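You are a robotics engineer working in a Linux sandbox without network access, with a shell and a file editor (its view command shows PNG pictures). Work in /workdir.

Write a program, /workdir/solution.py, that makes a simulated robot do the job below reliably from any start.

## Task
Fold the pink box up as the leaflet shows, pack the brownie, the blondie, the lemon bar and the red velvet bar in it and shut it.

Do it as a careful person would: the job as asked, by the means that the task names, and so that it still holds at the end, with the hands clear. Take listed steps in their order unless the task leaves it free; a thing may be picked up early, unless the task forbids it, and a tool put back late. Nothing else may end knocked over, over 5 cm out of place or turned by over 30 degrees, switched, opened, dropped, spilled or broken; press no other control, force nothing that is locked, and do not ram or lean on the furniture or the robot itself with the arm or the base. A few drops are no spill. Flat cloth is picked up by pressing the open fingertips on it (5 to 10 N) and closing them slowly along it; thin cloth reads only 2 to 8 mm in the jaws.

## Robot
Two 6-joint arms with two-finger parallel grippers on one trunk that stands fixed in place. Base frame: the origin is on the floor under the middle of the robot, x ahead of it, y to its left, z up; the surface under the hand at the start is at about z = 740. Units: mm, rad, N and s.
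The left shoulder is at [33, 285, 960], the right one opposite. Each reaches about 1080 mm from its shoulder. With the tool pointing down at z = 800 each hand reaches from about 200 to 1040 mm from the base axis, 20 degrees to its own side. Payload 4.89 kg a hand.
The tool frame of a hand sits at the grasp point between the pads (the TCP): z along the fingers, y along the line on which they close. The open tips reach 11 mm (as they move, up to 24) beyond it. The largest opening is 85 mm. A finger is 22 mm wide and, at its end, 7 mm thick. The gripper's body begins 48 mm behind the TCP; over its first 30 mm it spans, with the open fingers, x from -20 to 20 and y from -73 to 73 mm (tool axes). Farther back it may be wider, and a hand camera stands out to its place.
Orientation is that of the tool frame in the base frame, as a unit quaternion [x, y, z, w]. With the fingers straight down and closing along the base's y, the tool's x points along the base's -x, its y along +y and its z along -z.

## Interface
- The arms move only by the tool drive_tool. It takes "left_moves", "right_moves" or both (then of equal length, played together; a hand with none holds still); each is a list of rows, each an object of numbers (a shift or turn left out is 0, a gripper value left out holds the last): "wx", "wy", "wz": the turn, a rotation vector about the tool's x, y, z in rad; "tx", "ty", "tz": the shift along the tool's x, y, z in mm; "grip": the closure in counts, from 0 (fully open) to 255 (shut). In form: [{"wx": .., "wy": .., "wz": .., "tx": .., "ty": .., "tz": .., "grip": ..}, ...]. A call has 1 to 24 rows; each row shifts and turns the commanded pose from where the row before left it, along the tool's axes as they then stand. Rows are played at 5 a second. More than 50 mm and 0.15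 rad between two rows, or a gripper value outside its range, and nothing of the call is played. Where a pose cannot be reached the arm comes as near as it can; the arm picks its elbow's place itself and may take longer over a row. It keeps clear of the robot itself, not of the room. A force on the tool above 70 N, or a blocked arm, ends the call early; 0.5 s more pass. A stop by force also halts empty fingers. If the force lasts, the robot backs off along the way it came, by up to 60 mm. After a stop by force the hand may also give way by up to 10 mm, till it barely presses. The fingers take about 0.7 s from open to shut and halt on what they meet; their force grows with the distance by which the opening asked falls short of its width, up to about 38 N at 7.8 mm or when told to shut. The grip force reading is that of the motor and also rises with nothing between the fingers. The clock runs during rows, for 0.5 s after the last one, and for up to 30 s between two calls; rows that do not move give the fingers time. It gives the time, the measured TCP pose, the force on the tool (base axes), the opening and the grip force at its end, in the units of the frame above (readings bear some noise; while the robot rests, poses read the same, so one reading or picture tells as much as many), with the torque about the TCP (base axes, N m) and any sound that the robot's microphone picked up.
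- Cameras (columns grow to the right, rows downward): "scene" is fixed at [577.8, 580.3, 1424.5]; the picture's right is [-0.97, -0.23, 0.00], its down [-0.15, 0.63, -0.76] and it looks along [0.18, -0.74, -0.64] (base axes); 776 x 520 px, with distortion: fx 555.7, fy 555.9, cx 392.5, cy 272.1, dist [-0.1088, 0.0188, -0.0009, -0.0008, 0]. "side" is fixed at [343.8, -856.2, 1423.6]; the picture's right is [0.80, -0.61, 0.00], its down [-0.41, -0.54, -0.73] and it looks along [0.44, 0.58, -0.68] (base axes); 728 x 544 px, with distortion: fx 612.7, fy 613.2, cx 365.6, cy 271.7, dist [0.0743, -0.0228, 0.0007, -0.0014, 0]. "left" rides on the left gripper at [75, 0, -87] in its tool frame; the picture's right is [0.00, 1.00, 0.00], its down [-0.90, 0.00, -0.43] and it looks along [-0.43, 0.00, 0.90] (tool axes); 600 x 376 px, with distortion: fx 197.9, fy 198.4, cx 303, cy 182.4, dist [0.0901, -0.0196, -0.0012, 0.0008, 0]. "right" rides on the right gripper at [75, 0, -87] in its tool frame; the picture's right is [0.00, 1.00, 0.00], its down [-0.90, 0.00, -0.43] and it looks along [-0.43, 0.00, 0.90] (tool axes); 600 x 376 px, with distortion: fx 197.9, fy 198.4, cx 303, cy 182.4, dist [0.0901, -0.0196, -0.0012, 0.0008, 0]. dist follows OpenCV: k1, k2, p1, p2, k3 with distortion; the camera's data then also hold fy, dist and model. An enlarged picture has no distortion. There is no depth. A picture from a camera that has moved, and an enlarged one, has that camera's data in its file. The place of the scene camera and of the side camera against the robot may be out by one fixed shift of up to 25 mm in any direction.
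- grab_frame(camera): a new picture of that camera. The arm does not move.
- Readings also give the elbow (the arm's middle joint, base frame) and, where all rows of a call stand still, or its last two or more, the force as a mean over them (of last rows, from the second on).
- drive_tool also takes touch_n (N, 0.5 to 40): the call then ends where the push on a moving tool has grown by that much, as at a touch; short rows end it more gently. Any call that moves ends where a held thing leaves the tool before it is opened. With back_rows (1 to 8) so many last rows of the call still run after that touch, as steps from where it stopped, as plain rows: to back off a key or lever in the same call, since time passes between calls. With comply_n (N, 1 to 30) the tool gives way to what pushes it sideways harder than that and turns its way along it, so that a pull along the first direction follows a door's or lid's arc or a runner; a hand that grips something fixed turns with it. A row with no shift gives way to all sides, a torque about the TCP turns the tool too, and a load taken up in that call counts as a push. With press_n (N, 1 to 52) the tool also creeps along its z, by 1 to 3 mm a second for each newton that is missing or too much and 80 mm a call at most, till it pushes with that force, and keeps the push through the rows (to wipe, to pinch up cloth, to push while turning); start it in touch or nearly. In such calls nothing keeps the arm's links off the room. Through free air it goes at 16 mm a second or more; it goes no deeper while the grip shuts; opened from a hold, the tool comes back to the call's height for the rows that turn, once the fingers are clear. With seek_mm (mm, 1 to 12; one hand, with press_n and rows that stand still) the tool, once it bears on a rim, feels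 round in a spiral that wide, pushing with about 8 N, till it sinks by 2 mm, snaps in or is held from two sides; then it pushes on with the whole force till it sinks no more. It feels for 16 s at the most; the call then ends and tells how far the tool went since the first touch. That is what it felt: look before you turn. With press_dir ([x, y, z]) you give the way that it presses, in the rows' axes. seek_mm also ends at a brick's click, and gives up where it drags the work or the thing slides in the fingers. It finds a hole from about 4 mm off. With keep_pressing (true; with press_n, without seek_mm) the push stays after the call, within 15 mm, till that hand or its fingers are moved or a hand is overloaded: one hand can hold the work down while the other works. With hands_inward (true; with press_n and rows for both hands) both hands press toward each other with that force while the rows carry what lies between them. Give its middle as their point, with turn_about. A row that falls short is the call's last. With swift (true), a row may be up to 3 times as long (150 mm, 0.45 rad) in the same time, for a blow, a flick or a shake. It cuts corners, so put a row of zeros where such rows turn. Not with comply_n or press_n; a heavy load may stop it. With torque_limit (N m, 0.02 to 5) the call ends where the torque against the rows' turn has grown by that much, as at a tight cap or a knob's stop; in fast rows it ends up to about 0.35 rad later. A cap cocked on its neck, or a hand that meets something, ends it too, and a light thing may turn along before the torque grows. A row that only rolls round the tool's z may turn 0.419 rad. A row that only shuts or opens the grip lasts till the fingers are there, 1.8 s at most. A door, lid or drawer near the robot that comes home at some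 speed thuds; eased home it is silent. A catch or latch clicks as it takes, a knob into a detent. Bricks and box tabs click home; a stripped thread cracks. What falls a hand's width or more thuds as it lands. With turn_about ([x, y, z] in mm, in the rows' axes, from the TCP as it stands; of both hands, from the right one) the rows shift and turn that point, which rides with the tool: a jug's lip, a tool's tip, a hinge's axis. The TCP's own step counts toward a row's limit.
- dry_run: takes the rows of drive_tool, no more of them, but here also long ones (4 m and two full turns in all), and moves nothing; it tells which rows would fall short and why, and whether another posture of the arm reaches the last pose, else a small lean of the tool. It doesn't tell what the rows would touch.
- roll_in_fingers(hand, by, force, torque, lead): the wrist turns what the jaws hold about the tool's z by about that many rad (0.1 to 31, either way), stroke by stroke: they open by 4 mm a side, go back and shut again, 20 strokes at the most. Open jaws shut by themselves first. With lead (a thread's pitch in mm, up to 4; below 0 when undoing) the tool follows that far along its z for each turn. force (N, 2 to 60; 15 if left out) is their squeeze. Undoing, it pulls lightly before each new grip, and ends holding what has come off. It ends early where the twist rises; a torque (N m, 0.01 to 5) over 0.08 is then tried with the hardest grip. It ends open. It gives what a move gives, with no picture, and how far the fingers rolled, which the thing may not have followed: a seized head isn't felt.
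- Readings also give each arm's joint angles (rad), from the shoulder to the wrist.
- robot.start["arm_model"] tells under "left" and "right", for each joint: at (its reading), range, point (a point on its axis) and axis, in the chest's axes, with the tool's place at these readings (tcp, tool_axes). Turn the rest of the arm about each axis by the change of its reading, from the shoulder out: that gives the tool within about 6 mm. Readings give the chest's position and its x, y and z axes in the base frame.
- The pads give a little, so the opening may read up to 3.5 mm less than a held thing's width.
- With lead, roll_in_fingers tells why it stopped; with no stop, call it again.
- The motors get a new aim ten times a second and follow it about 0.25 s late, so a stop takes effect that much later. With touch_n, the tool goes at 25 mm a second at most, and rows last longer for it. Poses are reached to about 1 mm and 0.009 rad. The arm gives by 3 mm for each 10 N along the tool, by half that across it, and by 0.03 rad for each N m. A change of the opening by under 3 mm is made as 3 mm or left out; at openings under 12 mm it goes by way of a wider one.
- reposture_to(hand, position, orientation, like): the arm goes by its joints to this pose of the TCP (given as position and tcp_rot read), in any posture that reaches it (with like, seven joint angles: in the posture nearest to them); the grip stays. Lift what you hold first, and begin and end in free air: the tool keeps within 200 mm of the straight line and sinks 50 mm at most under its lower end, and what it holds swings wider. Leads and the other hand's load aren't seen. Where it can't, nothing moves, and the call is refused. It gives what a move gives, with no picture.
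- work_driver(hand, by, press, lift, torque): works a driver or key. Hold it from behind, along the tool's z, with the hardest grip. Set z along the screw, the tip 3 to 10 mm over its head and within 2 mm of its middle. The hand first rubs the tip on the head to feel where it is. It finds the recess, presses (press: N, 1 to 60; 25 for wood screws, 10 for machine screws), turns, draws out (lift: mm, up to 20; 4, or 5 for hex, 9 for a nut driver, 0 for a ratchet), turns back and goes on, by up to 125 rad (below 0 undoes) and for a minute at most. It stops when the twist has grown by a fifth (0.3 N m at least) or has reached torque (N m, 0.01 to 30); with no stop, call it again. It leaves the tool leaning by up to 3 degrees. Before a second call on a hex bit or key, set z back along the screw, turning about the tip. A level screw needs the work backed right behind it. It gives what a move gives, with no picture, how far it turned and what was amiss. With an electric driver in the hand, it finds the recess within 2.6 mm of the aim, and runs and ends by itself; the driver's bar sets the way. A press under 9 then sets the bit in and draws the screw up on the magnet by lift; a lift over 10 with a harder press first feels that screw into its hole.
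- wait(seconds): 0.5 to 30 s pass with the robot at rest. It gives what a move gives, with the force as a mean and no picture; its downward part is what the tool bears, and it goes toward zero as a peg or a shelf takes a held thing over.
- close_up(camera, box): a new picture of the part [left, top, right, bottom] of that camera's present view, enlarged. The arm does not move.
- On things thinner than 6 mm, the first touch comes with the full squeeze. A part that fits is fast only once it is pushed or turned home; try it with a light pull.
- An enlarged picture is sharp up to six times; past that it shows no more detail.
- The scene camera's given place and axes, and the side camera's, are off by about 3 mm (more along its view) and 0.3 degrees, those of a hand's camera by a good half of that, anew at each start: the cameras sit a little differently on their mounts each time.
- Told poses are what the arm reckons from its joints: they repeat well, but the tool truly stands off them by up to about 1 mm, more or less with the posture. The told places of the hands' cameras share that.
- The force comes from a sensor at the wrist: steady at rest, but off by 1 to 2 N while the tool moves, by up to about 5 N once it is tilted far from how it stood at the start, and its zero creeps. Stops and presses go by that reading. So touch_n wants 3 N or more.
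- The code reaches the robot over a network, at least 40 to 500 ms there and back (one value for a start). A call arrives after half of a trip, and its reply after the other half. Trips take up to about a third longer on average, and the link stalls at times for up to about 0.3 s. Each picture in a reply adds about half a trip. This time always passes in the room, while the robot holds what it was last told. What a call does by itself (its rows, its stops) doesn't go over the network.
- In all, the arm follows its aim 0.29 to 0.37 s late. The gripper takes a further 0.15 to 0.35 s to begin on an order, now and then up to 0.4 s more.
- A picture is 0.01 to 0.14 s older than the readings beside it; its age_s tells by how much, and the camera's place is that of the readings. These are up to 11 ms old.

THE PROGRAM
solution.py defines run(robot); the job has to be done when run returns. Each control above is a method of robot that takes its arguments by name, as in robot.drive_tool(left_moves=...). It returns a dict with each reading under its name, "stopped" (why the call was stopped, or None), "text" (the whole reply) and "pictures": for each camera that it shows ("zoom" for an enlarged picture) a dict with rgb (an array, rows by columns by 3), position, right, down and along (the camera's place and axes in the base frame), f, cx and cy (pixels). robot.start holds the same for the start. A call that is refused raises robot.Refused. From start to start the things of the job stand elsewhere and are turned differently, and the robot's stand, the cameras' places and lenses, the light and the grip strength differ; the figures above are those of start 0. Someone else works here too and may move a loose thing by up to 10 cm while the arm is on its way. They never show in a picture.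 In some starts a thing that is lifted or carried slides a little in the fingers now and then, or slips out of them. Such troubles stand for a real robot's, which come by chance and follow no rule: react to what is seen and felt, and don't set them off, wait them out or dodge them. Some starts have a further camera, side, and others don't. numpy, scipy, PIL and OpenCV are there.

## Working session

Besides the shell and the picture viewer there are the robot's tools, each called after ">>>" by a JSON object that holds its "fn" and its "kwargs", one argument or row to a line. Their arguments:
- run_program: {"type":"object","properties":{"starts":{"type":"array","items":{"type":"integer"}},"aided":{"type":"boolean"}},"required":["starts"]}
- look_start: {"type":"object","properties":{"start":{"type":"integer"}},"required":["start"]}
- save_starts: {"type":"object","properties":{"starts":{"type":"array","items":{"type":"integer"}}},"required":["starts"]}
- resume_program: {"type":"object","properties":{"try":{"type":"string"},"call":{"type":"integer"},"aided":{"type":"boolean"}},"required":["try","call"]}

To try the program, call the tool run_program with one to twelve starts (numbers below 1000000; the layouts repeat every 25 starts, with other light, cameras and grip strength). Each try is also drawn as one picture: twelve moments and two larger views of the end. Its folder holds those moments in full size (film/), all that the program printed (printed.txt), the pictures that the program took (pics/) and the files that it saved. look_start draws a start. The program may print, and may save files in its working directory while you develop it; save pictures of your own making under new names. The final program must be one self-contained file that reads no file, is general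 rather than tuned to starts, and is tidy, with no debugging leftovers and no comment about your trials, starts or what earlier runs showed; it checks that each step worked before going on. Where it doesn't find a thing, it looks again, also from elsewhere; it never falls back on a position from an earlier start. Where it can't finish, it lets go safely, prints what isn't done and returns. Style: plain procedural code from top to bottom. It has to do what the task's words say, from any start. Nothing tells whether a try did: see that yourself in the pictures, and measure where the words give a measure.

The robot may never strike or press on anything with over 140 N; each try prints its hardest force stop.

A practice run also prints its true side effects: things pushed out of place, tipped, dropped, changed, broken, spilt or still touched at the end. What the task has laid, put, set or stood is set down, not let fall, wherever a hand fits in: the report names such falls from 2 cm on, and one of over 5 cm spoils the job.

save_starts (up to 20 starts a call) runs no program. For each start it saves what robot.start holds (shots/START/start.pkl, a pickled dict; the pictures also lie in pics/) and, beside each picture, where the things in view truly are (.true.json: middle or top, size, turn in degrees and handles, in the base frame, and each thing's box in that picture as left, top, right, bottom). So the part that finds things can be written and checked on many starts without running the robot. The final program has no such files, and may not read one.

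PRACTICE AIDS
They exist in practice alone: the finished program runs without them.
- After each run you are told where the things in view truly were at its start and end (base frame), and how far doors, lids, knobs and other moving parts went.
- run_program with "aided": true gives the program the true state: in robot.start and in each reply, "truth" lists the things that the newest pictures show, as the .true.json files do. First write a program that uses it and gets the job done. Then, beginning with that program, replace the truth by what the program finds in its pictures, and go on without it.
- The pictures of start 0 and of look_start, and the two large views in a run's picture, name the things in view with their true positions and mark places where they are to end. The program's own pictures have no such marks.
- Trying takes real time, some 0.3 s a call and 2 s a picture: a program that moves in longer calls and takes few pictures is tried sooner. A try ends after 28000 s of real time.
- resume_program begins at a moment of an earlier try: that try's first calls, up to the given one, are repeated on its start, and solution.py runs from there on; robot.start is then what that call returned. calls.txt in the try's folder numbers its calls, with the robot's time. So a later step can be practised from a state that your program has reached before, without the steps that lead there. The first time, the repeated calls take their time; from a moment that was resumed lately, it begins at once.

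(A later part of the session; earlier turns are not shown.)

```bash
cd /workdir; cat src/1_base.py src/2_see.py
```

```text
"""Fold the pink box, pack the four squares into it and shut it.

Lengths are in mm and angles in degrees; heights count from the table top.
Box frame: the origin is the middle of the box's floor, u points to its near side, v to its lid.
A hand pose is [x, y, z, heading, lean x, lean y] of the shut fingertips. The heading is the way
that the hand's camera stands out, the lean the way that the fingers point off straight down.
"""
import re
from types import SimpleNamespace

import cv2
import numpy as np
from scipy.optimize import least_squares
from scipy.signal import fftconvolve
from scipy.spatial.transform import Rotation

HANDS = ('left', 'right')
TABLE = np.array([0, 0, 740.0])
TIP = 24                    # shut fingertips beyond the TCP
HALF_FINGER = 11
WRIST = 266                 # wrist centre behind the shut fingertips
REACH = 900                 # wrist centre from the arm's first axis, with the elbow still bent
CARD = 2.8

now = SimpleNamespace()     # the robot, and what is known of it and of the things


class Failed(Exception):
    """A step did not work."""


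# ---------------------------------------------------------------- geometry

def sin(angle):
    return np.sin(np.radians(angle))


def cos(angle):
    return np.cos(np.radians(angle))


def spin(angle):
    return np.array([[cos(angle), -sin(angle), 0], [sin(angle), cos(angle), 0], [0, 0, 1]])


def turned(vector):
    return Rotation.from_rotvec(np.radians(vector)).as_matrix()


def nearest_angle(angle, near, period=360):
    return near + (angle - near + period / 2) % period - period / 2


def placed(points, place):
    """Points given in the frame of a thing that stands at place = [x, y, yaw]."""
    return np.asarray(points) @ spin(place[2]).T + [place[0], place[1], 0]


def in_box_frame(point):
    return (np.asarray(point) - [*now.box[:2], 0]) @ spin(now.box[2])


def tool_axes(pose):
    return turned([pose[5], -pose[4], 0]) @ spin(pose[3]) @ np.diag([1, -1, -1])


def at(u, v, z, turn=0, lean=(0, 0), point=(0, 0, 0), place=None):
    """The pose that puts a point of the hand (tool axes, from the shut tips) at u, v, z."""
    place = now.box if place is None else place
    pose = np.array([*placed([u, v, z], place), place[2] + turn, *spin(place[2])[:2, :2] @ lean])
    pose[:3] -= tool_axes(pose) @ point
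    return pose


def height(pose, z):
    return np.array([*pose[:2], z, *pose[3:]])


def tips(width):
    """Where the fingertips are at this opening, from the shut tips: they draw back as they open."""
    return np.array([0, 0, np.sqrt(57.5 ** 2 - (width / 2 - 5.7) ** 2) - 33.2 - TIP])


def outward(hand, point):
    return np.asarray(point[:2]) - now.robot.start['arm_model'][hand]['point'][0][:2]


def spare_reach(hand, pose):
    wrist = pose[:3] - WRIST * tool_axes(pose)[:, 2]
    return REACH - 0.013 * pose[4:] @ pose[4:] - 0.0009 * pose[2] ** 2 - np.hypot(*outward(hand, wrist))


def in_reach(hand, pose):
    """The pose, leaned outward as far as the arm needs to get there."""
    pose = pose.copy()
    way = outward(hand, pose)
    while spare_reach(hand, pose) < 0 and np.hypot(*pose[4:]) < 50:
        pose[4:] += 0.5 * way / np.hypot(*way)
    return pose


# ---------------------------------------------------------------- moving

def tool_frame(pose):
    frame = np.eye(4)
    frame[:3, :3] = tool_axes(pose)
    frame[:3, 3] = pose[:3] + TABLE - TIP * frame[:3, 2]
    return frame


def measured(hand):
    axes = Rotation.from_quat(now.reading[hand + '_tcp_rot']).as_matrix()
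    z = axes[:, 2]
    lean = z[:2] / max(np.hypot(*z[:2]), 1e-9) * np.degrees(np.arccos(min(-z[2], 1)))
    x = turned([-lean[1], lean[0], 0]) @ axes[:, 0]
    heading = nearest_angle(np.degrees(np.arctan2(x[1], x[0])), now.pose[hand][3])
    return np.array([*(now.reading[hand + '_position'] + TIP * z - TABLE), heading, *lean])


def felt(hand, point=(0, 0, 0)):
    """Where a point of the hand is in the box frame."""
    pose = measured(hand)
    return in_box_frame(pose[:3] + tool_axes(pose) @ point)


def opening(hand):
    return now.reading[hand + '_width']


def counts(width):
    return round(float(np.interp(width, [0, 4.8, 18.5, 31.1, 45.1, 52.5, 65.1, 85.2],
                                 [255, 240, 200, 160, 120, 100, 60, 0])))


def row(start, end, width):
    change = np.linalg.inv(tool_frame(start)) @ tool_frame(end)
    values = [*Rotation.from_matrix(change[:3, :3]).as_rotvec(), *change[:3, 3]]
    entry = dict(zip(('wx', 'wy', 'wz', 'tx', 'ty', 'tz'), map(float, values)))
    if width is not None:
        entry['grip'] = counts(width)
    return entry


def move(paths, step=42, swing=8, jaws=None, rest=0, free=False, **options):
    """Take the hands together along {hand: pose or list of poses}, and tell whether a touch ended it.

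    step and swing limit a row's shift and turn, jaws gives {hand: opening}, rest adds still rows.
    With free, the hands end in free air, where their readings show what the arms were last told.
    """
    jaws = jaws or {}
    paths = {**{hand: now.pose[hand] for hand in jaws}, **paths}
    paths = {hand: list(np.atleast_2d(path)) for hand, path in paths.items()}
    length = max(map(len, paths.values()))
    goals = np.array([path + path[-1:] * (length - len(path)) for path in paths.values()]).swapaxes(0, 1)
    plan = []
    for index, (start, end) in enumerate(zip([np.array([now.pose[hand] for hand in paths]), *goals], goals)):
        shift, turn, lean = (np.linalg.norm((end - start)[:, part], axis=1).max()
                             for part in (slice(3), slice(3, 6), slice(4, 6)))
        n = int(np.ceil(max(shift / step, (shift + 0.42 * lean) / 46, turn / swing, 1) - 1e-6))
        plan += [(index, start + (end - start) * (k + 1) / n) for k in range(n)]
    plan += plan[-1:] * max(rest, free)
    for first in range(0, len(plan), 24):
        part = plan[first:first + 24]
        rows = {}
        for i, hand in enumerate(paths):
            poses = [now.pose[hand]] + [poses[i] for _, poses in part]
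            rows[hand + '_moves'] = [row(a, b, jaws.get(hand)) for a, b in zip(poses, poses[1:])]
            now.pose[hand] = poses[-1]
        now.reading = now.robot.drive_tool(**rows, **options)
        now.clicks += now.reading['text'].count('click')
        stop = now.reading['stopped']
        for hand in HANDS if stop else paths if 'press_n' in options else ():
            now.pose[hand] = measured(hand)
        if stop and 'left the tool' in stop:
            number = re.search(r'row (\d+)', stop)
            index = part[min(int(number[1]), len(part)) - 1 if number else -1][0]
            return move({hand: goals[index:, i] for i, hand in enumerate(paths)},
                        step, swing, jaws, rest, free, **options)
        if stop and 'touch_n' in options:
            return True
        if stop:
            raise Failed('a move was stopped: ' + stop)
    for hand in paths if free else ():
        now.pose[hand] = measured(hand)
    return False


def set_jaws(hand, width, rest=3):
    move({}, jaws={hand: width}, rest=rest)


def over_to(hand, pose, z):
    """Up to at least z, and across to above the pose."""
    start = now.pose[hand]
    return [height(start, max(z, start[2])), height(pose, max(z, pose[2]))]


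def hold_down(hand, u, v, force, turn=0, lean=(0, 0), clear=80):
    """Pin the card to the table with the shut fingertips until let_go."""
    lower_edge = -np.sign(tool_axes(at(u, v, 0, turn, lean))[2, 0]) * (np.hypot(*lean) > 15)
    pose = at(u, v, 8, turn, lean, (HALF_FINGER * lower_edge, 0, 0))
    move({hand: over_to(hand, pose, clear) + [height(pose, 35)]}, jaws={hand: 0}, free=True)
    move({hand: pose}, step=20)
    down = tool_axes(pose).T @ [0, 0, -1]
    move({hand: pose}, rest=5, press_n=force, press_dir=down.round(3).tolist(), keep_pressing=True)
    if now.reading[hand + '_ft_force'][2] < force / 2:
        raise Failed('the holding hand does not bear on the card')


def let_go(hand, z=90):
    move({hand: height(now.pose[hand], z)}, free=True)


# ---------------------------------------------------------------- the blank

def mirrored(half):
    return half + [(-u, v) for u, v in reversed(half)]


def blank_panels():
    """name: (parent, a point of the crease, the way away from the crease, flat outline)."""
    panels = {
        'floor': (None, None, None, mirrored([(81.4, -86.5), (81.4, 86.5)])),
        'front wall': ('floor', (0, -86.5), (0, -1), mirrored([(82.5, -86.5), (82.5, -141)])),
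        'inner wall': ('front wall', (0, -141), (0, -1), mirrored(
            [(78.9, -141), (75.9, -193.5), (64, -193.5), (61, -196.4), (29, -196.4), (26, -193.5)])),
        'back wall': ('floor', (0, 86.5), (0, 1), mirrored([(82, 86.5), (82, 137.6)])),
        'lid': ('back wall', (0, 137.6), (0, 1), mirrored([(78.1, 137.6), (78.1, 301.6)])),
        'flap': ('lid', (0, 300.7), (0, 1), mirrored([(72.3, 300.7), (60.8, 343.8)])),
    }
    for name, s in (('near', 1), ('far', -1)):
        side = [(81.4, -84.7), (132.55, -84.7), (132.55, 84.7), (81.4, 84.7)]
        wing = [(77.2, 143.2), (93.4, 150.4), (103.1, 160.8), (120.1, 190.5), (120.1, 277.7), (77.2, 294.5)]
        panels[f'{name} side'] = ('floor', (81.4 * s, 0), (s, 0), [(u * s, v) for u, v in side])
        panels[f'{name} wing'] = ('lid', (77.2 * s, 0), (s, 0), [(u * s, v) for u, v in wing])
        for end, e, tip in (('back', 1, 141.9), ('front', -1, 143.1)):
            ear = [(85, 83.2), (130.7, 83.2), (130.7, tip - 19.4), (120.3, tip), (85, tip)]
            panels[f'{name} {end} ear'] = (f'{name} side', (0, 83.2 * e), (0, e), [(u * s, v * e) for u, v in ear])
    return panels


PANELS = blank_panels()


def panel_frames(folds):
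    """For each panel, the turn and the shift that take its flat points to the folded box."""
    frames = {'floor': (np.eye(3), np.zeros(3))}
    for name, (parent, crease, away, _) in list(PANELS.items())[1:]:
        turn = turned(np.array([away[1], -away[0], 0]) * folds.get(name, 0))
        crease = np.array([*crease, CARD / 2])
        frames[name] = (frames[parent][0] @ turn, frames[parent][1] + frames[parent][0] @ (crease - turn @ crease))
    return frames


def box_faces(folds):
    return [np.array([(u, v, CARD / 2) for u, v in PANELS[name][3]]) @ turn.T + shift
            for name, (turn, shift) in panel_frames(folds).items()]


# ---------------------------------------------------------------- seeing

# the ranges of hue, saturation and brightness, all against the table's white
PINK = ((1, 35), (0.17, 0.58), (0.15, 2))
CAKES = {
    'brownie': ((-33, -3), (0.2, 0.7), (0, 0.5)),
    'blondie': ((-71, -51), (0.3, 0.85), (0.08, 2)),
    'lemon bar': ((-100, -73), (0.35, 2), (0.25, 2)),
    'red velvet bar': ((-10, 13), (0.58, 3), (0, 0.5)),
}
FINGER_ROW = 215            # the hand's own open fingers come into its picture from this row on


def view_of(hand, picture):
    image = cv2.GaussianBlur(picture['rgb'].astype(np.float32), (0, 0), 0.7) + 4
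    palest = image.min(axis=2)
    white = np.median(image[palest >= np.percentile(palest, 93)], axis=0)
    red, green, blue = np.moveaxis(image / white, 2, 0)
    chroma = np.log(red / green) + 1j * np.log(blue / green)
    return dict(picture, hand=hand, colour=(np.angle(chroma, deg=True), np.abs(chroma), green),
                bare=(np.abs(chroma) < 0.15) & (green > 0.42), blush=red - green)


def take_view(hand):
    return view_of(hand, now.robot.grab_frame(camera=hand)['pictures'][hand])


def camera(view, mount=None):
    """The camera's place and axes, corrected for the way it sits on its mount."""
    mount = now.mount[view['hand']] if mount is None else mount
    axes = np.column_stack([view['right'], view['down'], view['along']])
    return view['position'] - TABLE + axes @ mount[:3], axes @ turned(mount[3:])


def project(view, points, mount=None):
    eye, axes = camera(view, mount)
    x, y, z = np.moveaxis((points - eye) @ axes, -1, 0)
    z = np.maximum(z, np.hypot(x, y) / 1.9 + 1e-6)
    x, y = x / z, y / z
    k1, k2, p1, p2, k3 = view['dist']
    r2 = x * x + y * y
    scale = 1 + r2 * (k1 + r2 * (k2 + r2 * k3))
    return np.stack([view['cx'] + view['f'] * (x * scale + 2 * p1 * x * y + p2 * (r2 + 2 * x * x)),
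                     view['cy'] + view['fy'] * (y * scale + 2 * p2 * x * y + p1 * (r2 + 2 * y * y))], axis=-1)


def sample(layer, pixels):
    pixels = pixels.astype(np.float32)
    return cv2.remap(layer.astype(np.float32), pixels[..., 0], pixels[..., 1], cv2.INTER_LINEAR)


def coloured(view, shade):
    return np.all([(low < layer) & (layer < high) for layer, (low, high) in zip(view['colour'], shade)], axis=0)


def grid_around(middle, half, cell, z=0):
    """Points of a level plane, with x along the rows and y along the columns."""
    x, y = (middle[i] + cell * np.arange(-int(half[i] / cell), int(half[i] / cell) + 1) for i in (0, 1))
    return np.stack(np.meshgrid(x, y, [z], indexing='ij'), axis=-1)[:, :, 0]


def painted(polygons, grid):
    cell = grid[1, 0, 0] - grid[0, 0, 0]
    mask = np.zeros(grid.shape[:2], np.uint8)
    for polygon in polygons:
        corners = (polygon[:, :2] - grid[0, 0, :2])[:, ::-1] / cell
        cv2.fillPoly(mask, [np.round(corners * 16).astype(np.int32)], 1, shift=4)
    return mask


def silhouette(view, faces, place, grid):
    """What a thing hides of the grid's plane from this camera."""
    eye, _ = camera(view)
    rays = [placed(face, place) - eye for face in faces]
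    return painted([eye + ray * (grid[0, 0, 2] - eye[2]) / np.minimum(ray[:, 2:], -20) for ray in rays], grid)


def match(views, evidence, faces, grid, middle, yaws):
    """The place [x, y, yaw] at which the thing's silhouettes cover most evidence, and their share of it."""
    cell = grid[1, 0, 0] - grid[0, 0, 0]
    best = (-np.inf, None, None)
    for yaw in yaws:
        masks = [silhouette(view, faces, [*middle[:2], yaw], grid).astype(np.float32) for view in views]
        score = sum(fftconvolve(layer, mask[::-1, ::-1], 'same') for layer, mask in zip(evidence, masks))
        peak = np.argwhere(score > score.max() - 0.002 * abs(score.max()) - 1e-3)
        if score.max() > best[0]:
            shift = (peak.mean(axis=0) - np.array(score.shape) // 2) * cell
            best = (score.max(), np.array([*(middle[:2] + shift), yaw]), sum(mask.sum() for mask in masks))
    return best[1], best[0] / best[2]


def box_evidence(views, grid):
    """1 where a view shows card, -1 where it shows bare table."""
    return [sample(1.0 * coloured(view, PINK) - view['bare'], project(view, grid)) for view in views]


def outline_points():
    """Points along the panels' flat outlines, each with a neighbour just inside the card."""
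    points = {}
    for name, (*_, outline) in PANELS.items():
        corners = np.array(outline, float)
        ends = np.roll(corners, -1, axis=0)
        winding = np.sign(np.sum(corners[:, 0] * ends[:, 1] - corners[:, 1] * ends[:, 0]))
        points[name] = []
        for a, b in zip(corners, ends):
            length = np.hypot(*(b - a))
            along = np.array([*(b - a), 0]) / length
            for s in np.arange(3, length - 3, 5):
                point = np.array([*a, CARD / 2]) + s * along
                points[name].append([point, point + along, point + winding * np.cross([0, 0, 1], along)])
    return {name: np.array(found) for name, found in points.items()}


OUTLINE = outline_points()


def outline_seen(view, place, folds, mount=None):
    """The outline points, on the face of the card that is turned to the camera."""
    eye, _ = camera(view, mount)
    points = []
    for name, (turn, shift) in panel_frames(folds).items():
        part, normal = placed(OUTLINE[name] @ turn.T + shift, place), spin(place[2]) @ turn[:, 2]
        points.append(part + normal * CARD / 2 * np.tanh((eye - part[0, 0]) @ normal / 10))
    return np.concatenate(points)


def edges_found(view, place, folds, mount, search):
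    """Outline points that show against the table: their numbers, pixels and normals in the picture."""
    pixels = project(view, outline_seen(view, place, folds, mount), mount)
    along = pixels[:, 1] - pixels[:, 0]
    normal = along[:, ::-1] * [1, -1] / (np.linalg.norm(along, axis=1, keepdims=True) + 1e-9)
    normal *= np.sign(((pixels[:, 0] - pixels[:, 2]) * normal).sum(axis=1, keepdims=True))
    mask = np.zeros(view['bare'].shape, np.uint8)
    for face in box_faces(folds):
        ring = np.linspace(face, np.roll(face, -1, axis=0), 6, endpoint=False, axis=1).reshape(-1, 3)
        cv2.fillPoly(mask, [np.round(project(view, placed(ring, place), mount) * 16).astype(np.int32)], 1, shift=4)
    steps = np.arange(-search - 0.5, search + 0.6, 0.25)
    fall = -np.gradient(sample(view['blush'], pixels[:, :1] + steps[:, None] * normal[:, None]), axis=1)
    weight = np.maximum(fall - 0.5 * fall.max(axis=1, keepdims=True), 0) + 1e-9
    found = pixels[:, 0] + normal * (weight @ steps / weight.sum(axis=1))[:, None]
    good = ((sample(mask, (pixels[:, 0] + 3 * normal)[:, None]) < 0.1)
            & (sample(coloured(view, PINK), (found - 2.5 * normal)[:, None]) > 0.5)
            & (sample(view['bare'], (found + 2.5 * normal)[:, None]) > 0.5))[:, 0]
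    return np.flatnonzero(good), found[good], normal[good]


def fit_box(views, loose=(), calibrate=None):
    """Fit the box's place, the loose folds and one camera's mount to the edges in the views."""
    first = np.array([*now.box, *(now.folds[name] for name in loose), *([0] * 6 if calibrate else [])], float)
    spread = np.array([50, 50, 50] + [5] * len(loose) + ([2, 2, 2, 0.2, 0.2, 0.2] if calibrate else []))

    def model(values, view):
        folds = {**now.folds, **dict(zip(loose, values[3:]))}
        return values[:3], folds, values[-6:] if view['hand'] == calibrate else None

    def misfit(values):
        gaps = []
        for view, (index, found, normal) in zip(views, edges):
            place, folds, mount = model(values, view)
            pixels = project(view, outline_seen(view, place, folds, mount)[index, 0], mount)
            gaps.append(((pixels - found) * normal).sum(axis=1))
        return np.concatenate(gaps + [(values - first) / spread / 2])

    values = first
    for search in (6, 4, 2, 2):
        edges = [edges_found(view, *model(values, view), search) for view in views]
        fit = least_squares(misfit, values, loss='cauchy', f_scale=search / 4, max_nfev=8, x_scale='jac')
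        values = fit.x
    gaps = np.abs(fit.fun[:-len(values)])
    if (gaps < 1).sum() < 40:
        return False
    now.box, now.folds, _ = model(values, views[0])
    if calibrate:
        now.mount[calibrate] = values[-6:]
    return np.mean(gaps < 1) > 0.6


def find_box(views, loose=(), span=30):
    """Find the box within span degrees of its last heading, and the angles of the loose folds."""
    grid = grid_around(now.box, (480, 640), 4)
    yaws = now.box[2] + np.arange(-span, span + 1, 3)
    place, share = match(views, box_evidence(views, grid), box_faces(now.folds), grid, now.box, yaws)
    if share < 0.2:
        return False
    if np.hypot(*(place - now.box)[:2]) > 14 or abs(place[2] - now.box[2]) > 5:
        now.box = place
    grid = grid_around(placed([0, 70, 0], now.box), (300, 420), 2)
    evidence = box_evidence(views, grid)

    def fitness(name, angle):
        faces = box_faces({**now.folds, name: angle})
        cover = sum((silhouette(view, faces, now.box, grid) * layer).sum() for view, layer in zip(views, evidence))
        return cover - 0.3 * abs(angle - now.folds[name])

    for _ in range(2):
        for name in loose:
            now.folds[name] = max(range(0, 121, 4), key=lambda angle: fitness(name, angle))
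        if not fit_box(views, loose):
            return False
    return True


def cake_faces(z):
    """The part of a cake that shows above its paper case."""
    rim = np.array([(s * a, s * b) for s in (1, -1) for a, b in ((22, -18), (22, 18), (18, 22), (-18, 22))])
    top, low = (np.column_stack([rim, np.full(len(rim), z + level)]) for level in (25, 15))
    return [top] + [np.array([top[i - 1], top[i], low[i], low[i - 1]]) for i in range(len(rim))]


def cake_evidence(name, view, grid):
    """1 where the view shows the cake's colour, -1 where it does not, and 0 where it cannot tell."""
    layer = 2.0 * coloured(view, CAKES[name]) - 1
    layer[FINGER_ROW:] = 0
    return sample(cv2.GaussianBlur(layer, (0, 0), 1), project(view, grid))


def spot_cake(name, views):
    """Roughly where a cake is on the table, or None."""
    grid = grid_around((now.edge + 260, 0), (260, 480), 2, z=22)
    layers = [np.maximum(cake_evidence(name, view, grid), 0) for view in views]
    score = np.max([cv2.blur(layer, (21, 21)) - 0.7 * cv2.blur(layer, (45, 45)) for layer in layers], axis=0)
    peak = np.unravel_index(cv2.blur(score, (7, 7)).argmax(), score.shape)
    return np.array([*grid[peak][:2], 0]) if score[peak] > 0.35 else None


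def measure_cake(name, view, near, z=0):
    """The place of a cake whose foot is at height z within some 3 cm of near, or None."""
    place, share = near, 0
    for half, cell, yaws in ((75, 1.5, np.arange(-45, 45, 6)), (50, 0.5, np.arange(-6, 6.1, 1))):
        grid = grid_around(place, (half, half), cell, z + 22)
        place, share = match([view], [cake_evidence(name, view, grid)], cake_faces(z), grid, place, place[2] + yaws)
    return place if share > 0.25 else None


def find_edge(views):
    """The x of the table's near edge."""
    grid = grid_around((650, -100), (250, 400), 1)
    bare = np.max([sample(view['bare'], project(view, grid)) for view in views], axis=0).mean(axis=1)
    rise = np.convolve(bare, [1] * 6 + [-1] * 6, 'same')[10:-10]
    return grid[10 + rise.argmax(), 0, 0] - 0.5
```

```bash
cd /workdir; cat src/3_look.py
```

```text
# ---------------------------------------------------------------- looking around

def survey(hands):
    """Views of the near and of the far part of the table."""
    views = []
    for x, lean in ((720, 0), (850, 20)):
        poses = {hand: np.array([x, 130 if hand == 'left' else -260, 230, 180, lean, 0]) for hand in hands}
        move({hand: over_to(hand, pose, 100) for hand, pose in poses.items()}, jaws=dict.fromkeys(hands, 85), free=True)
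        views += [take_view(hand) for hand in hands]
    return views


def look(*loose, v=70):
    """Both hands look down on the box, to renew its place and the angles of the loose folds."""
    for u, z in ((-40, 210), (10, 250), (-80, 270)):
        poses = {'left': in_reach('left', at(u, v - 270, z - 60)), 'right': in_reach('right', at(u, v, z))}
        move({hand: [height(now.pose[hand], max(now.pose[hand][2], 100)), pose] for hand, pose in poses.items()},
             jaws=dict.fromkeys(HANDS, 0), free=True)
        if find_box([take_view(hand) for hand in HANDS], loose):
            return
    raise Failed('the box is not seen as it should be')


def calibrate(hand, v):
    """Find how a hand's camera sits on its mount, from three views of the flat blank."""
    for _ in range(3):
        views = []
        for heading, z in ((250, 160), (180, 210), (110, 160)):
            pose = in_reach(hand, at(0, v, z, heading - now.box[2], point=(75, 0, 0)))
            move({hand: pose}, jaws={hand: 0}, free=True)
            views.append(take_view(hand))
        if find_box(views[1:2]) and fit_box(views, calibrate=hand):
            return
    raise Failed(f'the {hand} camera does not show the blank well')


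# ---------------------------------------------------------------- the cakes

CAKE_GRIP = 42.7            # enough to carry a cake, too little to dent it
SLOTS = ((-43, -17, 0), (-17, 45, -90), (43, 19, 0), (17, -41, -90))    # u, v and the hand's turn


def cake_grasp(name):
    """The most upright pose of the left hand on a cake, with the most room for its fingers."""
    place = now.cakes[name]
    way = outward('left', place)
    bearing = np.degrees(np.arctan2(way[1], way[0]))
    others = [[*now.cakes[other][:2], 32] for other in now.cakes if other != name]
    walls = [[*placed([u, v, 0], now.box)[:2], 0] for s in range(-80, 81, 10)
             for u, v in ((s, -80), (s, 84), (-80, s), (80, s))]
    obstacles = np.array(others + walls)
    choices = []
    for heading in nearest_angle(place[2] + np.arange(0, 360, 90), bearing + 188):
        if abs(heading - bearing - 188) > 170:      # the wrist does not turn that far
            continue
        fingers = placed([[0, 36, 0], [0, -36, 0]], [*place[:2], heading])[:, None, :2]
        room = (np.linalg.norm(fingers - obstacles[:, :2], axis=2) - obstacles[:, 2]).min()
        axes = spin(heading)[:2, :2]
        signs = np.sign(way @ axes)
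        most = 48 if signs[0] > 0 else 38           # less with the camera under the hand
        for lean in [(a, 0) for a in range(0, most, 2)] + [(most, b) for b in range(0, 15, 2)]:
            pose = np.array([*place[:2], 18.5, heading, *axes @ (signs * lean)])
            pose[:3] -= tool_axes(pose) @ (tips(CAKE_GRIP) - [0, 0, 6.5])
            if spare_reach('left', pose) >= 0:
                choices.append((lean[0] + 5 * lean[1] + abs(heading - 135) / 100 - 2 * min(room, 16), pose))
                break
    if not choices:
        raise Failed(f'the {name} is out of reach')
    return min(choices, key=lambda choice: choice[0])[1]


def find_cakes(names, views):
    for name in names:
        place = spot_cake(name, views)
        if place is not None:
            now.cakes[name] = place


def hover_over_cake(name):
    """Bring the open left hand over a cake that it sees there, and return the pose to grasp it."""
    for _ in range(6):
        if name in now.cakes:
            z = CARD if in_the_box(now.cakes[name], 80) else 0
            grasp = cake_grasp(name)
            move({'left': over_to('left', height(grasp, 75), 85) + [height(grasp, 75)]}, jaws={'left': 85}, free=True)
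            place = measure_cake(name, take_view('left'), now.cakes.pop(name), z)
            if place is not None:
                now.cakes[name] = place
                change = cake_grasp(name) - grasp
                if np.abs(change[:3]).max() < 8 and np.abs(change[3:]).max() < 10:
                    return grasp + change + [0, 0, z, 0, 0, 0]
                continue
        find_cakes([name], survey(['left']))
    raise Failed(f'the {name} is not found')


def in_the_box(place, half):
    return np.abs(in_box_frame([*place[:2], 0])).max() < half


def holding_cake():
    """The light grip on a cake reads little more than noise, so a low reading is taken again."""
    for _ in range(4):
        if now.reading['left_grip_force'] > 0.45:
            return True
        now.reading = now.robot.wait(seconds=0.5)
    return False


def carry_cake(name, grasp, goal, floor):
    """Take a cake to goal = [x, y, heading] and set it down; tell whether it stands there."""
    move({'left': height(grasp, 42)}, jaws={'left': 62}, rest=1)
    move({'left': grasp}, step=20)
    set_jaws('left', CAKE_GRIP)
    start = now.cakes.pop(name)
    foot = CARD if in_the_box(start, 80) else 0
    turn = spin(goal[2] - grasp[3])
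    offset = turn @ (grasp[:3] - [*start[:2], foot])
    rest = np.array([*(offset + [*goal[:2], floor]), goal[2], *turn[:2, :2] @ grasp[4:]])
    way = np.linspace(grasp, rest, 3 + int(np.hypot(*(rest - grasp)[:2]) / 30))
    way[:, 2] = [offset[2] + (70 if (floor or foot) and in_the_box(pose, 150) else 42) for pose in way]
    for path, now.set_down in ((way[:1], grasp), (way[1:], rest)):
        move({'left': path}, step=35, free=True)
        if not holding_cake():
            now.set_down = None
            return False
    move({'left': [height(rest, rest[2] + 10), rest]}, step=15)
    set_jaws('left', 52, rest=2)
    now.set_down = None
    move({'left': height(rest, 85)}, step=25, free=True)
    place = measure_cake(name, take_view('left'), goal, floor)
    if place is not None:
        now.cakes[name] = place
    return place is not None and np.hypot(*(place - goal)[:2]) < 8


def distance_from(polygons, grid):
    return cv2.distanceTransform(1 - painted(polygons, grid), cv2.DIST_L2, 5) * (grid[1, 0, 0] - grid[0, 0, 0])


def put_aside(name, polygons):
    """Move a cake to a bare spot within easy reach and off the polygons."""
    views = survey(['left'])
    find_cakes([name], views)
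    grid = grid_around((now.edge + 200, 100), (260, 280), 4)
    bare = np.max([sample(view['bare'], project(view, grid)) for view in views], axis=0) > 0.5
    bare |= grid[..., 0] < now.edge + 8
    room = 4 * cv2.distanceTransform(cv2.medianBlur(bare.astype(np.uint8), 3), cv2.DIST_L2, 5)
    grasp = hover_over_cake(name)
    way = outward('left', grasp)
    span = np.linalg.norm(grid[..., :2] - (grasp[:2] - way), axis=2)
    free = ((room > 48) & (distance_from(polygons, grid) > 50) & (span < REACH - 15)
            & (grid[..., 0] > now.edge + 45) & (grid[..., 1] < 320))
    if not free.any():
        raise Failed(f'there is no room to put the {name} aside')
    cost = np.linalg.norm(grid[..., :2] - grasp[:2], axis=2) - 8 * np.minimum(room, 66)
    spot = grid[np.unravel_index(np.where(free, cost, np.inf).argmin(), cost.shape)]
    swing = outward('left', spot)
    heading = grasp[3] + np.degrees(np.arctan2(swing[1], swing[0]) - np.arctan2(way[1], way[0]))
    carry_cake(name, grasp, np.array([*spot[:2], heading]), 0)


def room_around(place, front):
    return placed([(u, v, 0) for u, v in mirrored([(170, -front), (170, 360)])], place)


def clear_cakes(polygons):
    """Put aside the cakes that stand on or by the polygons."""
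    for _ in range(10):
        for _ in range(2):
            if len(now.cakes) < len(CAKES):
                find_cakes(set(CAKES) - set(now.cakes), survey(['left']))
        in_the_way = [name for name, place in now.cakes.items()
                      if painted(polygons, grid_around(place, (30, 30), 2)).any()]
        if not in_the_way:
            return
        put_aside(max(in_the_way, key=lambda name: now.cakes[name][1]), polygons)
    raise Failed('cakes are still in the way')


def pack(name, slot):
    park_right()
    for _ in range(6):
        grasp = hover_over_cake(name)
        if np.hypot(*grasp[4:]) > 0:
            put_aside(name, [room_around(now.box, 110)])
        elif carry_cake(name, grasp, np.array([*placed([*slot[:2], 0], now.box)[:2], now.box[2] + slot[2]]), CARD):
            return
    raise Failed(f'the {name} is not in its place')
```

```bash
cd /workdir; cat src/4_fold.py
```

```text
# ---------------------------------------------------------------- folding

EDGE_PUSH = 20              # N, for enough friction to lift a panel by its cut edge


def work_places():
    """Where the walls are folded, with their near ends over the table's edge, and where the lid is done."""
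    x = now.edge + 55
    first = np.array([x, max(-200, -250 + 1.55 * (x - 675)), 180])
    dx, dy = outward('left', (now.edge + 107, 0))
    return first, np.array([now.edge + 90, max(-92, 45 - dy - np.sqrt((REACH - 15) ** 2 - dx ** 2)), 180])


def slide_blank(goal):
    """Pinch the bridge between the floor's two slots, and slide the blank to the goal."""
    def pinch(place, z, width=53):
        return at(0, -80.5, z, -90, (0, -40), tips(width) - [HALF_FINGER, 0, 0], place)

    for _ in range(6):
        start = now.box
        move({'right': over_to('right', pinch(start, 60), 90) + [pinch(start, 60)]}, jaws={'right': 62}, free=True)
        if not find_box([take_view('right')]):
            look()
        if np.abs(now.box - goal).max() < 5 and abs(now.box[2] - goal[2]) < 2:
            return
        if np.abs(now.box - start).max() > 8:
            clear_for_slide(goal)
            continue
        start = now.box
        move({'right': pinch(start, 7, 62)})
        move({'right': pinch(start, -4, 62)}, step=2, touch_n=3)
        z = felt('right', tips(62) - [HALF_FINGER, 0, 0])[2]
        move({'right': pinch(start, z - 0.5)}, jaws={'right': 46}, rest=4)
        if opening('right') > 49:
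            move({'right': [pinch(place, z + 0.3) for place in np.linspace(start, goal, 9)]}, step=20, swing=4)
            now.box = goal
        set_jaws('right', 60, rest=2)
    raise Failed('the blank does not slide to its place')


def clear_for_slide(goal):
    swept = [placed(face, place) for place in np.linspace(now.box, goal, 12) for face in box_faces({})]
    first, second = work_places()
    clear_cakes(swept + [room_around(first, 230), room_around(second, 130)])


def park_right():
    move({'right': over_to('right', at(0, 360, 230), 120)})


def pin_path(spot):
    """The way on which the left hand brings a spot of the card down to the table: the lid is in the air."""
    u, v = spot
    angles = np.linspace(now.folds['back wall'] + 15, 20, 4) if v > 86.5 else []
    return [at(u, 86.5 + (v - 86.5) * cos(a), (v - 86.5) * sin(a), 90, (0, 40), (HALF_FINGER, 0, 0)) for a in angles]


def crease(name, spot, length, along, turn, over, dwell):
    """Raise a flat panel by its cut edge, and bend it on to the angle over, as it springs back.

    The left hand pins the card at the spot. along gives the right hand's two places along the
    crease: for the first lift, and for the rest.
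    """
    _, point, away, _ = PANELS[name]
    away = np.array(away)
    side = (-HALF_FINGER * round(away @ [cos(turn), sin(turn)]), 0, 0)

    def finger(out, z, c=along[1]):
        return at(*(away * (away @ point + out) + np.abs(away[::-1]) * c), z, turn, point=side)

    def lift(radius, z, start, end, c):
        move({'right': [finger(radius * cos(a), z + length * (sin(a) - sin(start)), c)
                        for a in np.linspace(start, end, 9)]})

    def bend(angle, radius=length - 9):
        return finger(radius * cos(angle) + 1.5 * sin(angle), 1.5 + radius * sin(angle) - 1.5 * cos(angle))

    def push():
        return placed([*away, 0], [0, 0, now.box[2]]) @ now.reading['right_ft_force']

    down = pin_path(spot)
    beside = finger(length + 8, 18, along[0])
    if down:
        park_right()
        move({'left': over_to('left', down[0], 150) + down[:1]}, jaws={'left': 0})
        move({'left': down[1:]}, step=15)
    else:
        move({'right': over_to('right', beside, 90)}, jaws={'right': 0})
    hold_down('left', *spot, 45, 90, (0, 40), clear=35 if down else 80)
    move({'right': over_to('right', beside, 90) + [beside]}, jaws={'right': 0}, free=True)
    unloaded = push()
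    overhangs = finger(length, 0)[0] < now.edge - HALF_FINGER - 12
    move({'right': [height(beside, z) for z in ((3, -12) if overhangs else (7, 3, 0, -2))]}, rest=2)
    z, radius = felt('right')[2] - 2, length - 1.5
    for _ in range(6):
        move({'right': [finger(radius + 2, z, along[0]), finger(radius, z, along[0])]}, rest=2)
        missing = EDGE_PUSH - (push() - unloaded)
        radius -= min(missing / 6, 2.5)
        if missing < 8:
            break
    lift(radius, z, 0, 48 if overhangs else 42, along[0])
    if not overhangs:
        move({'right': finger(length + 10, 36, along[0])}, free=True)
        move({'right': [finger(length + 8, 10), finger(length + 3, 2)]}, step=25)
        lift(radius + 1, 2, 12, 52, along[1])
    steps = [angle for angle in (110, 130, 145, 160) if angle < over - 5]
    move({'right': [finger(18, length / 1.85), finger(2, length / 1.65), *map(bend, steps), bend(over, length - 7)]},
         step=20, rest=dwell)
    move({'right': [*map(bend, steps[::-1] + [90]), finger(20, length), finger(30, 75)]}, step=25, free=True)
    if down:
        park_right()
        move({'left': down[::-1]}, step=15)
    let_go('left', 160 if down else 90)


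def fold_up(name, least, *how, also=(), v=70):
    """Crease a panel until it stays at the least angle."""
    for _ in range(4):
        crease(name, *how)
        look(*also, name, v=v)
        if now.folds[name] >= least:
            return
    raise Failed(f'the {name} does not stay up')


def swing_ear(hand, s, e, start, end, inset=83, dwell=0):
    """Sweep a fingertip round the crease of the ear at side s and end e of the floor."""
    def finger(angle, z=22):
        u, v = inset - 41 * sin(angle) + 12 * cos(angle), 83.2 + 41 * cos(angle) + 10 * sin(angle)
        return in_reach(hand, at(s * u, e * v, z))

    move({hand: over_to(hand, finger(start), 75) + [finger(start, 62)]}, jaws={hand: 0}, free=True)
    move({hand: [finger(angle) for angle in [*np.arange(start, end, 19), end]]}, rest=dwell)
    move({hand: [finger(end - back) for back in (25, 50, 80, 100)] + [finger(end - 100, 80)]})


def fold_sides():
    for name, spot, along in (('near', (-35, 0), (25, 35)), ('far', (20, -15), (5, 50))):
        now.folds.update({f'{name} back ear': -35, f'{name} front ear': -35})
        fold_up(f'{name} side', 70, spot, 52, along, 0, 170, 10)


def fold_ears():
    for holder, worker, end, e in (('left', 'right', 'back', 1), ('right', 'left', 'front', -1)):
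        ears = {f'far {end} ear': -1, f'near {end} ear': 1}
        for attempt in range(4):
            undone = [name for name in ears if now.folds[name] < 40]
            if not undone:
                break
            if attempt == 3:
                raise Failed(f'the {undone[0]} does not stay in')
            hold_down(holder, 0, -112 * e, 25)
            for name in undone:
                swing_ear(worker, ears[name], e, -62, 160)
                now.folds[name] = 78
            let_go(holder)
            look('near side', 'far side', *undone)


def raise_wall(name, hand, u, v):
    """Swing a wall up with a fingertip under the point u, v of the card's rim, over the table's edge."""
    holder, lean = ('right', -10) if hand == 'left' else ('left', 26)
    radius = abs(v) - 86.5

    def under(angle, out=0, up=0):
        along = 92.5 + radius * cos(angle) + 1.4 * sin(angle)
        return at(u - 11 + out, np.sign(v) * along, radius * sin(angle) - 15 + up, 0, (-36, 0), (-HALF_FINGER, 0, 0))

    for _ in range(3):
        hold_down(holder, 0, 5, 45, 90, (0, lean))
        above = at(u + 40, v, 130)
        move({hand: over_to(hand, above, 130) + [under(0, 22, 50), under(0, 22, -3)]}, jaws={hand: 0}, free=True)
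        move({hand: [under(0, 0, -3), *map(under, np.linspace(0, 89, 12))]}, step=20, rest=3)
        move({hand: [*map(under, (75, 60, 40, 20)), under(20, 25), height(above, 200)]}, free=True)
        let_go(holder, 110)
        now.folds[name] = 42
        look(name)
        if now.folds[name] > 25:
            return
    raise Failed(f'the {name} does not rise')


def crease_wall_top():
    """Two creases lie 7 mm apart at the wall's top. Clamp the outer one flat, and bend the inner one."""
    def grasp(wall, bend, beyond=4):
        return at(0, -86.5 - 51 * cos(wall) - beyond * cos(wall + bend), 1.4 + 51 * sin(wall) + beyond * sin(wall + bend),
                  0, (0, 90 - wall - bend))

    move({'left': over_to('left', grasp(46, 0, 80), 130) + [grasp(46, 0, 80)]}, jaws={'left': 50}, free=True)
    move({'left': grasp(46, 0)}, step=20)
    set_jaws('left', 0)
    if not 1.5 < opening('left') < 6:
        raise Failed('the inner wall is not between the fingers')
    move({'left': [grasp(*angles) for angles in np.linspace((46, 0), (3, 109), 11)]}, swing=6, rest=5)
    move({'left': [grasp(*angles) for angles in np.linspace((3, 109), (45, 50), 5)]})
    set_jaws('left', 44, rest=2)
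    move({'left': grasp(45, 50, 80)}, step=25)


def roll_inner_wall():
    """Roll the inner wall over with one finger, squeeze both walls, and rock the tabs into their slots."""
    def finger(v, z, width=44):
        return at(0, v - width / 2, z, point=tips(width))

    def astride(v, z, lean=0):
        return at(0, v, z, 0, (0, lean))

    move({'left': [finger(-165, 120), finger(-165, 80)]}, jaws={'left': 44}, free=True)
    move({'left': [finger(-130, 80), finger(-95, 85)]}, step=20)
    move({'left': [finger(-70, 78), finger(-55, 64), finger(-50, 54)]}, step=12, rest=2)
    move({'left': [finger(-50, 40), finger(-45, 34), finger(-44, 25)]}, step=8, rest=2)
    for width, z in ((34, 20), (24, 17)):
        move({'left': finger(width - 88, z, width)}, jaws={'left': width}, rest=3)
    move({'left': astride(-76, 10)}, step=5)
    move({'left': astride(-80, 7)}, jaws={'left': 0}, rest=5)
    now.clicks = 0
    for rise, rock in ((12, 4), (14, 6), (16, 8), (16, 10)):
        move({'left': astride(-81, rise)}, step=1.5)
        move({'left': astride(-82, 6)}, step=1.5)
        for lean in (8, -rock, 0):
            move({'left': astride(-82, 8, lean)}, swing=3)
        if now.clicks:
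            break
    set_jaws('left', 30)
    move({'left': astride(-83, 80)}, free=True)
    if now.clicks:
        move({'left': astride(-83, 62)}, jaws={'left': 0}, rest=2)
        move({'left': astride(-83, 45)}, step=3, touch_n=15)
        move({'left': astride(-83, 80)}, free=True)


def lock_front_wall():
    hold_down('right', 0, 55, 45, 90, (0, -10))
    crease_wall_top()
    roll_inner_wall()
    let_go('right')
    if not now.clicks:
        raise Failed('the tabs do not lock')
    now.folds.update({'front wall': 90, 'inner wall': 178, 'near side': 90, 'far side': 90,
                      'near front ear': 90, 'far front ear': 90})
    look('front wall')
    if now.folds['front wall'] < 80:
        raise Failed('the front wall does not stay up')


def grip_front_wall():
    move({'left': over_to('left', at(0, -83, 80), 80) + [at(0, -83, 80)]}, jaws={'left': 30}, free=True)
    move({'left': at(0, -83, 25)}, step=20)
    set_jaws('left', 0)
    if not 6 < opening('left') < 14:
        raise Failed('the front wall is not between the fingers')


def release_front_wall():
    set_jaws('left', 30, rest=2)
    let_go('left', 80)


def drag_tray(goal):
    grip_front_wall()
    move({'left': [at(0, -83, 25.5, place=place) for place in np.linspace(now.box, goal, 5)]}, step=20, swing=4)
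    now.box = goal
    release_front_wall()
    look()


def on_lid(back, lid, along, off):
    """v and z of a point that lies along the lid from its crease, and off its inner face."""
    return (86.5 + 51.1 * cos(back) + along * cos(back + lid) - off * sin(back + lid),
            1.4 + 51.1 * sin(back) + along * sin(back + lid) + off * cos(back + lid))


def behind(v, z, lean=45):
    """The right fingertips, pointing at the box from behind."""
    return at(0, v, z, 90, (0, -lean), (-HALF_FINGER, 0, 0))


def behind_lid(angle):
    return behind(*on_lid(89, angle, 50, -1.5), np.interp(angle, [20, 70], [45, 25]))


def push_lid_up():
    """From under the lid's far end, push the back wall upright, then slide down to the lid's crease."""
    move({'right': [behind(370, 220), behind(360, 50)]}, jaws={'right': 0}, free=True)
    move({'right': [behind(260, 40)] + [behind(86.5 + 175 * cos(a), 175 * sin(a)) for a in range(17, 90, 8)]}, step=30)
    move({'right': behind_lid(0)}, step=30, rest=3)


def raise_back_wall():
    """The back ears have to stand square first, or they jam the wall."""
    grip_front_wall()
    for s in (-1, 1):
        swing_ear('right', s, 1, 50, 168, inset=78.6, dwell=10)
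    move({'right': at(60, 150, 110)})
    release_front_wall()
    now.folds.update({'near back ear': 92, 'far back ear': 92})
    raise_wall('back wall', 'right', 120, 245)


def fold_wings_and_flap():
    how = dict(also=['back wall'], v=200)
    fold_up('near wing', 80, (-20, 205), 43.5, (245, 255), 0, 178, 10, **how)
    fold_up('far wing', 80, (10, 205), 43.5, (235, 265), 0, 178, 10, **how)
    fold_up('flap', 40, (10, 205), 43.3, (0, 0), 90, 115, 4, **how)


def shut():
    def top(slope, along=62):
        return behind(*on_lid(89.5, 90.5 - slope, along, -1.5), 25)

    def front(v, z, lean=30):
        return at(0, v, z, -90, (0, lean), (-HALF_FINGER, 0, 0))

    for _ in range(3):
        move({'left': over_to('left', front(-110, 35, 20), 100) + [front(-110, 35, 20)]}, jaws={'left': 0}, free=True)
        move({'left': front(-90, 35, 20)})
        move({'right': height(now.pose['right'], 240)})
        push_lid_up()
        move({'right': [behind_lid(angle) for angle in (15, 30, 45, 52)] + [top(36)]}, step=20)
        move({'left': [front(-125, 50), front(-130, 110)], 'right': [top(30), top(17)]}, step=20, rest=1)
        _, v, z = felt('right', (-HALF_FINGER, 0, 0))
        slope = np.degrees(np.arctan2(z - 54, 87 - v))
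        v, z = on_lid(89.5, 90.5 - slope, 163, 0)
        tuck = [front(v - 30 * cos(a) - 1.4 * sin(a), z - 30 * sin(a) + 1.4 * cos(a)) for a in (10, 35, 50, 65, 78, 90)]
        move({'left': tuck}, step=10, rest=1)
        move({'left': front(-73, z - 32), 'right': top(10)}, step=3)
        move({'left': [front(-110, 75), front(-130, 100)]})
        move({'right': [top(6, 80), top(4, 110)]}, step=15)
        move({'right': top(0, 110)}, step=3, rest=5)
        move({'right': height(now.pose['right'], 240)}, step=25, free=True)
        now.folds.update({'back wall': 89, 'lid': 91, 'flap': 88})
        look('lid', v=150)
        if now.folds['lid'] > 83:
            return
    raise Failed('the lid does not stay shut')


# ---------------------------------------------------------------- the job

def begin():
    views = survey(HANDS)
    now.edge = find_edge(views)
    now.box = np.array([now.edge + 170, -180, 180])
    if not find_box(views, span=90):
        look()
    find_cakes(CAKES, views)


def place_blank():
    goal, _ = work_places()
    clear_for_slide(goal)
    move({'left': over_to('left', np.array([650, 280, 200, 180, 0, 0]), 100)})
    calibrate('right', 0)
    slide_blank(goal)
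    move({'right': [height(now.pose['right'], 150), at(0, 280, 200)]})
    move({'left': height(now.pose['left'], 200)})
    calibrate('left', -70)
    look()


def prepare(robot):
    now.robot, now.reading = robot, robot.start
    now.pose = {hand: np.array([0, 0, 0, 180, 0, 0]) for hand in HANDS}
    now.pose = {hand: measured(hand) for hand in HANDS}
    now.mount = {hand: np.zeros(6) for hand in HANDS}
    now.folds = dict.fromkeys(PANELS, 0)
    now.cakes, now.clicks, now.set_down = {}, 0, None


STEPS = [('find the things', begin),
         ('bring the blank to the edge of the table', place_blank),
         ('fold the sides up', fold_sides),
         ('fold the ears in', fold_ears),
         ('raise the front wall', lambda: raise_wall('front wall', 'left', 82.5, -128.5)),
         ('roll the inner wall over and lock it', lock_front_wall),
         ('draw the box nearer', lambda: drag_tray(work_places()[1])),
         ('raise the back wall', raise_back_wall),
         ('fold the wings and the flap', fold_wings_and_flap),
         *((f'pack the {name}', lambda name=name, slot=slot: pack(name, slot)) for name, slot in zip(CAKES, SLOTS)),
         ('shut the lid', shut)]


def run(robot):
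    prepare(robot)
    for number, (what, step) in enumerate(STEPS):
        try:
            step()
        except (Failed, robot.Refused) as reason:
            print(f'Stopped, as {reason}. Not done:', ', '.join(what for what, _ in STEPS[number:]))
            return
    print('The box is folded, packed and shut.')
```

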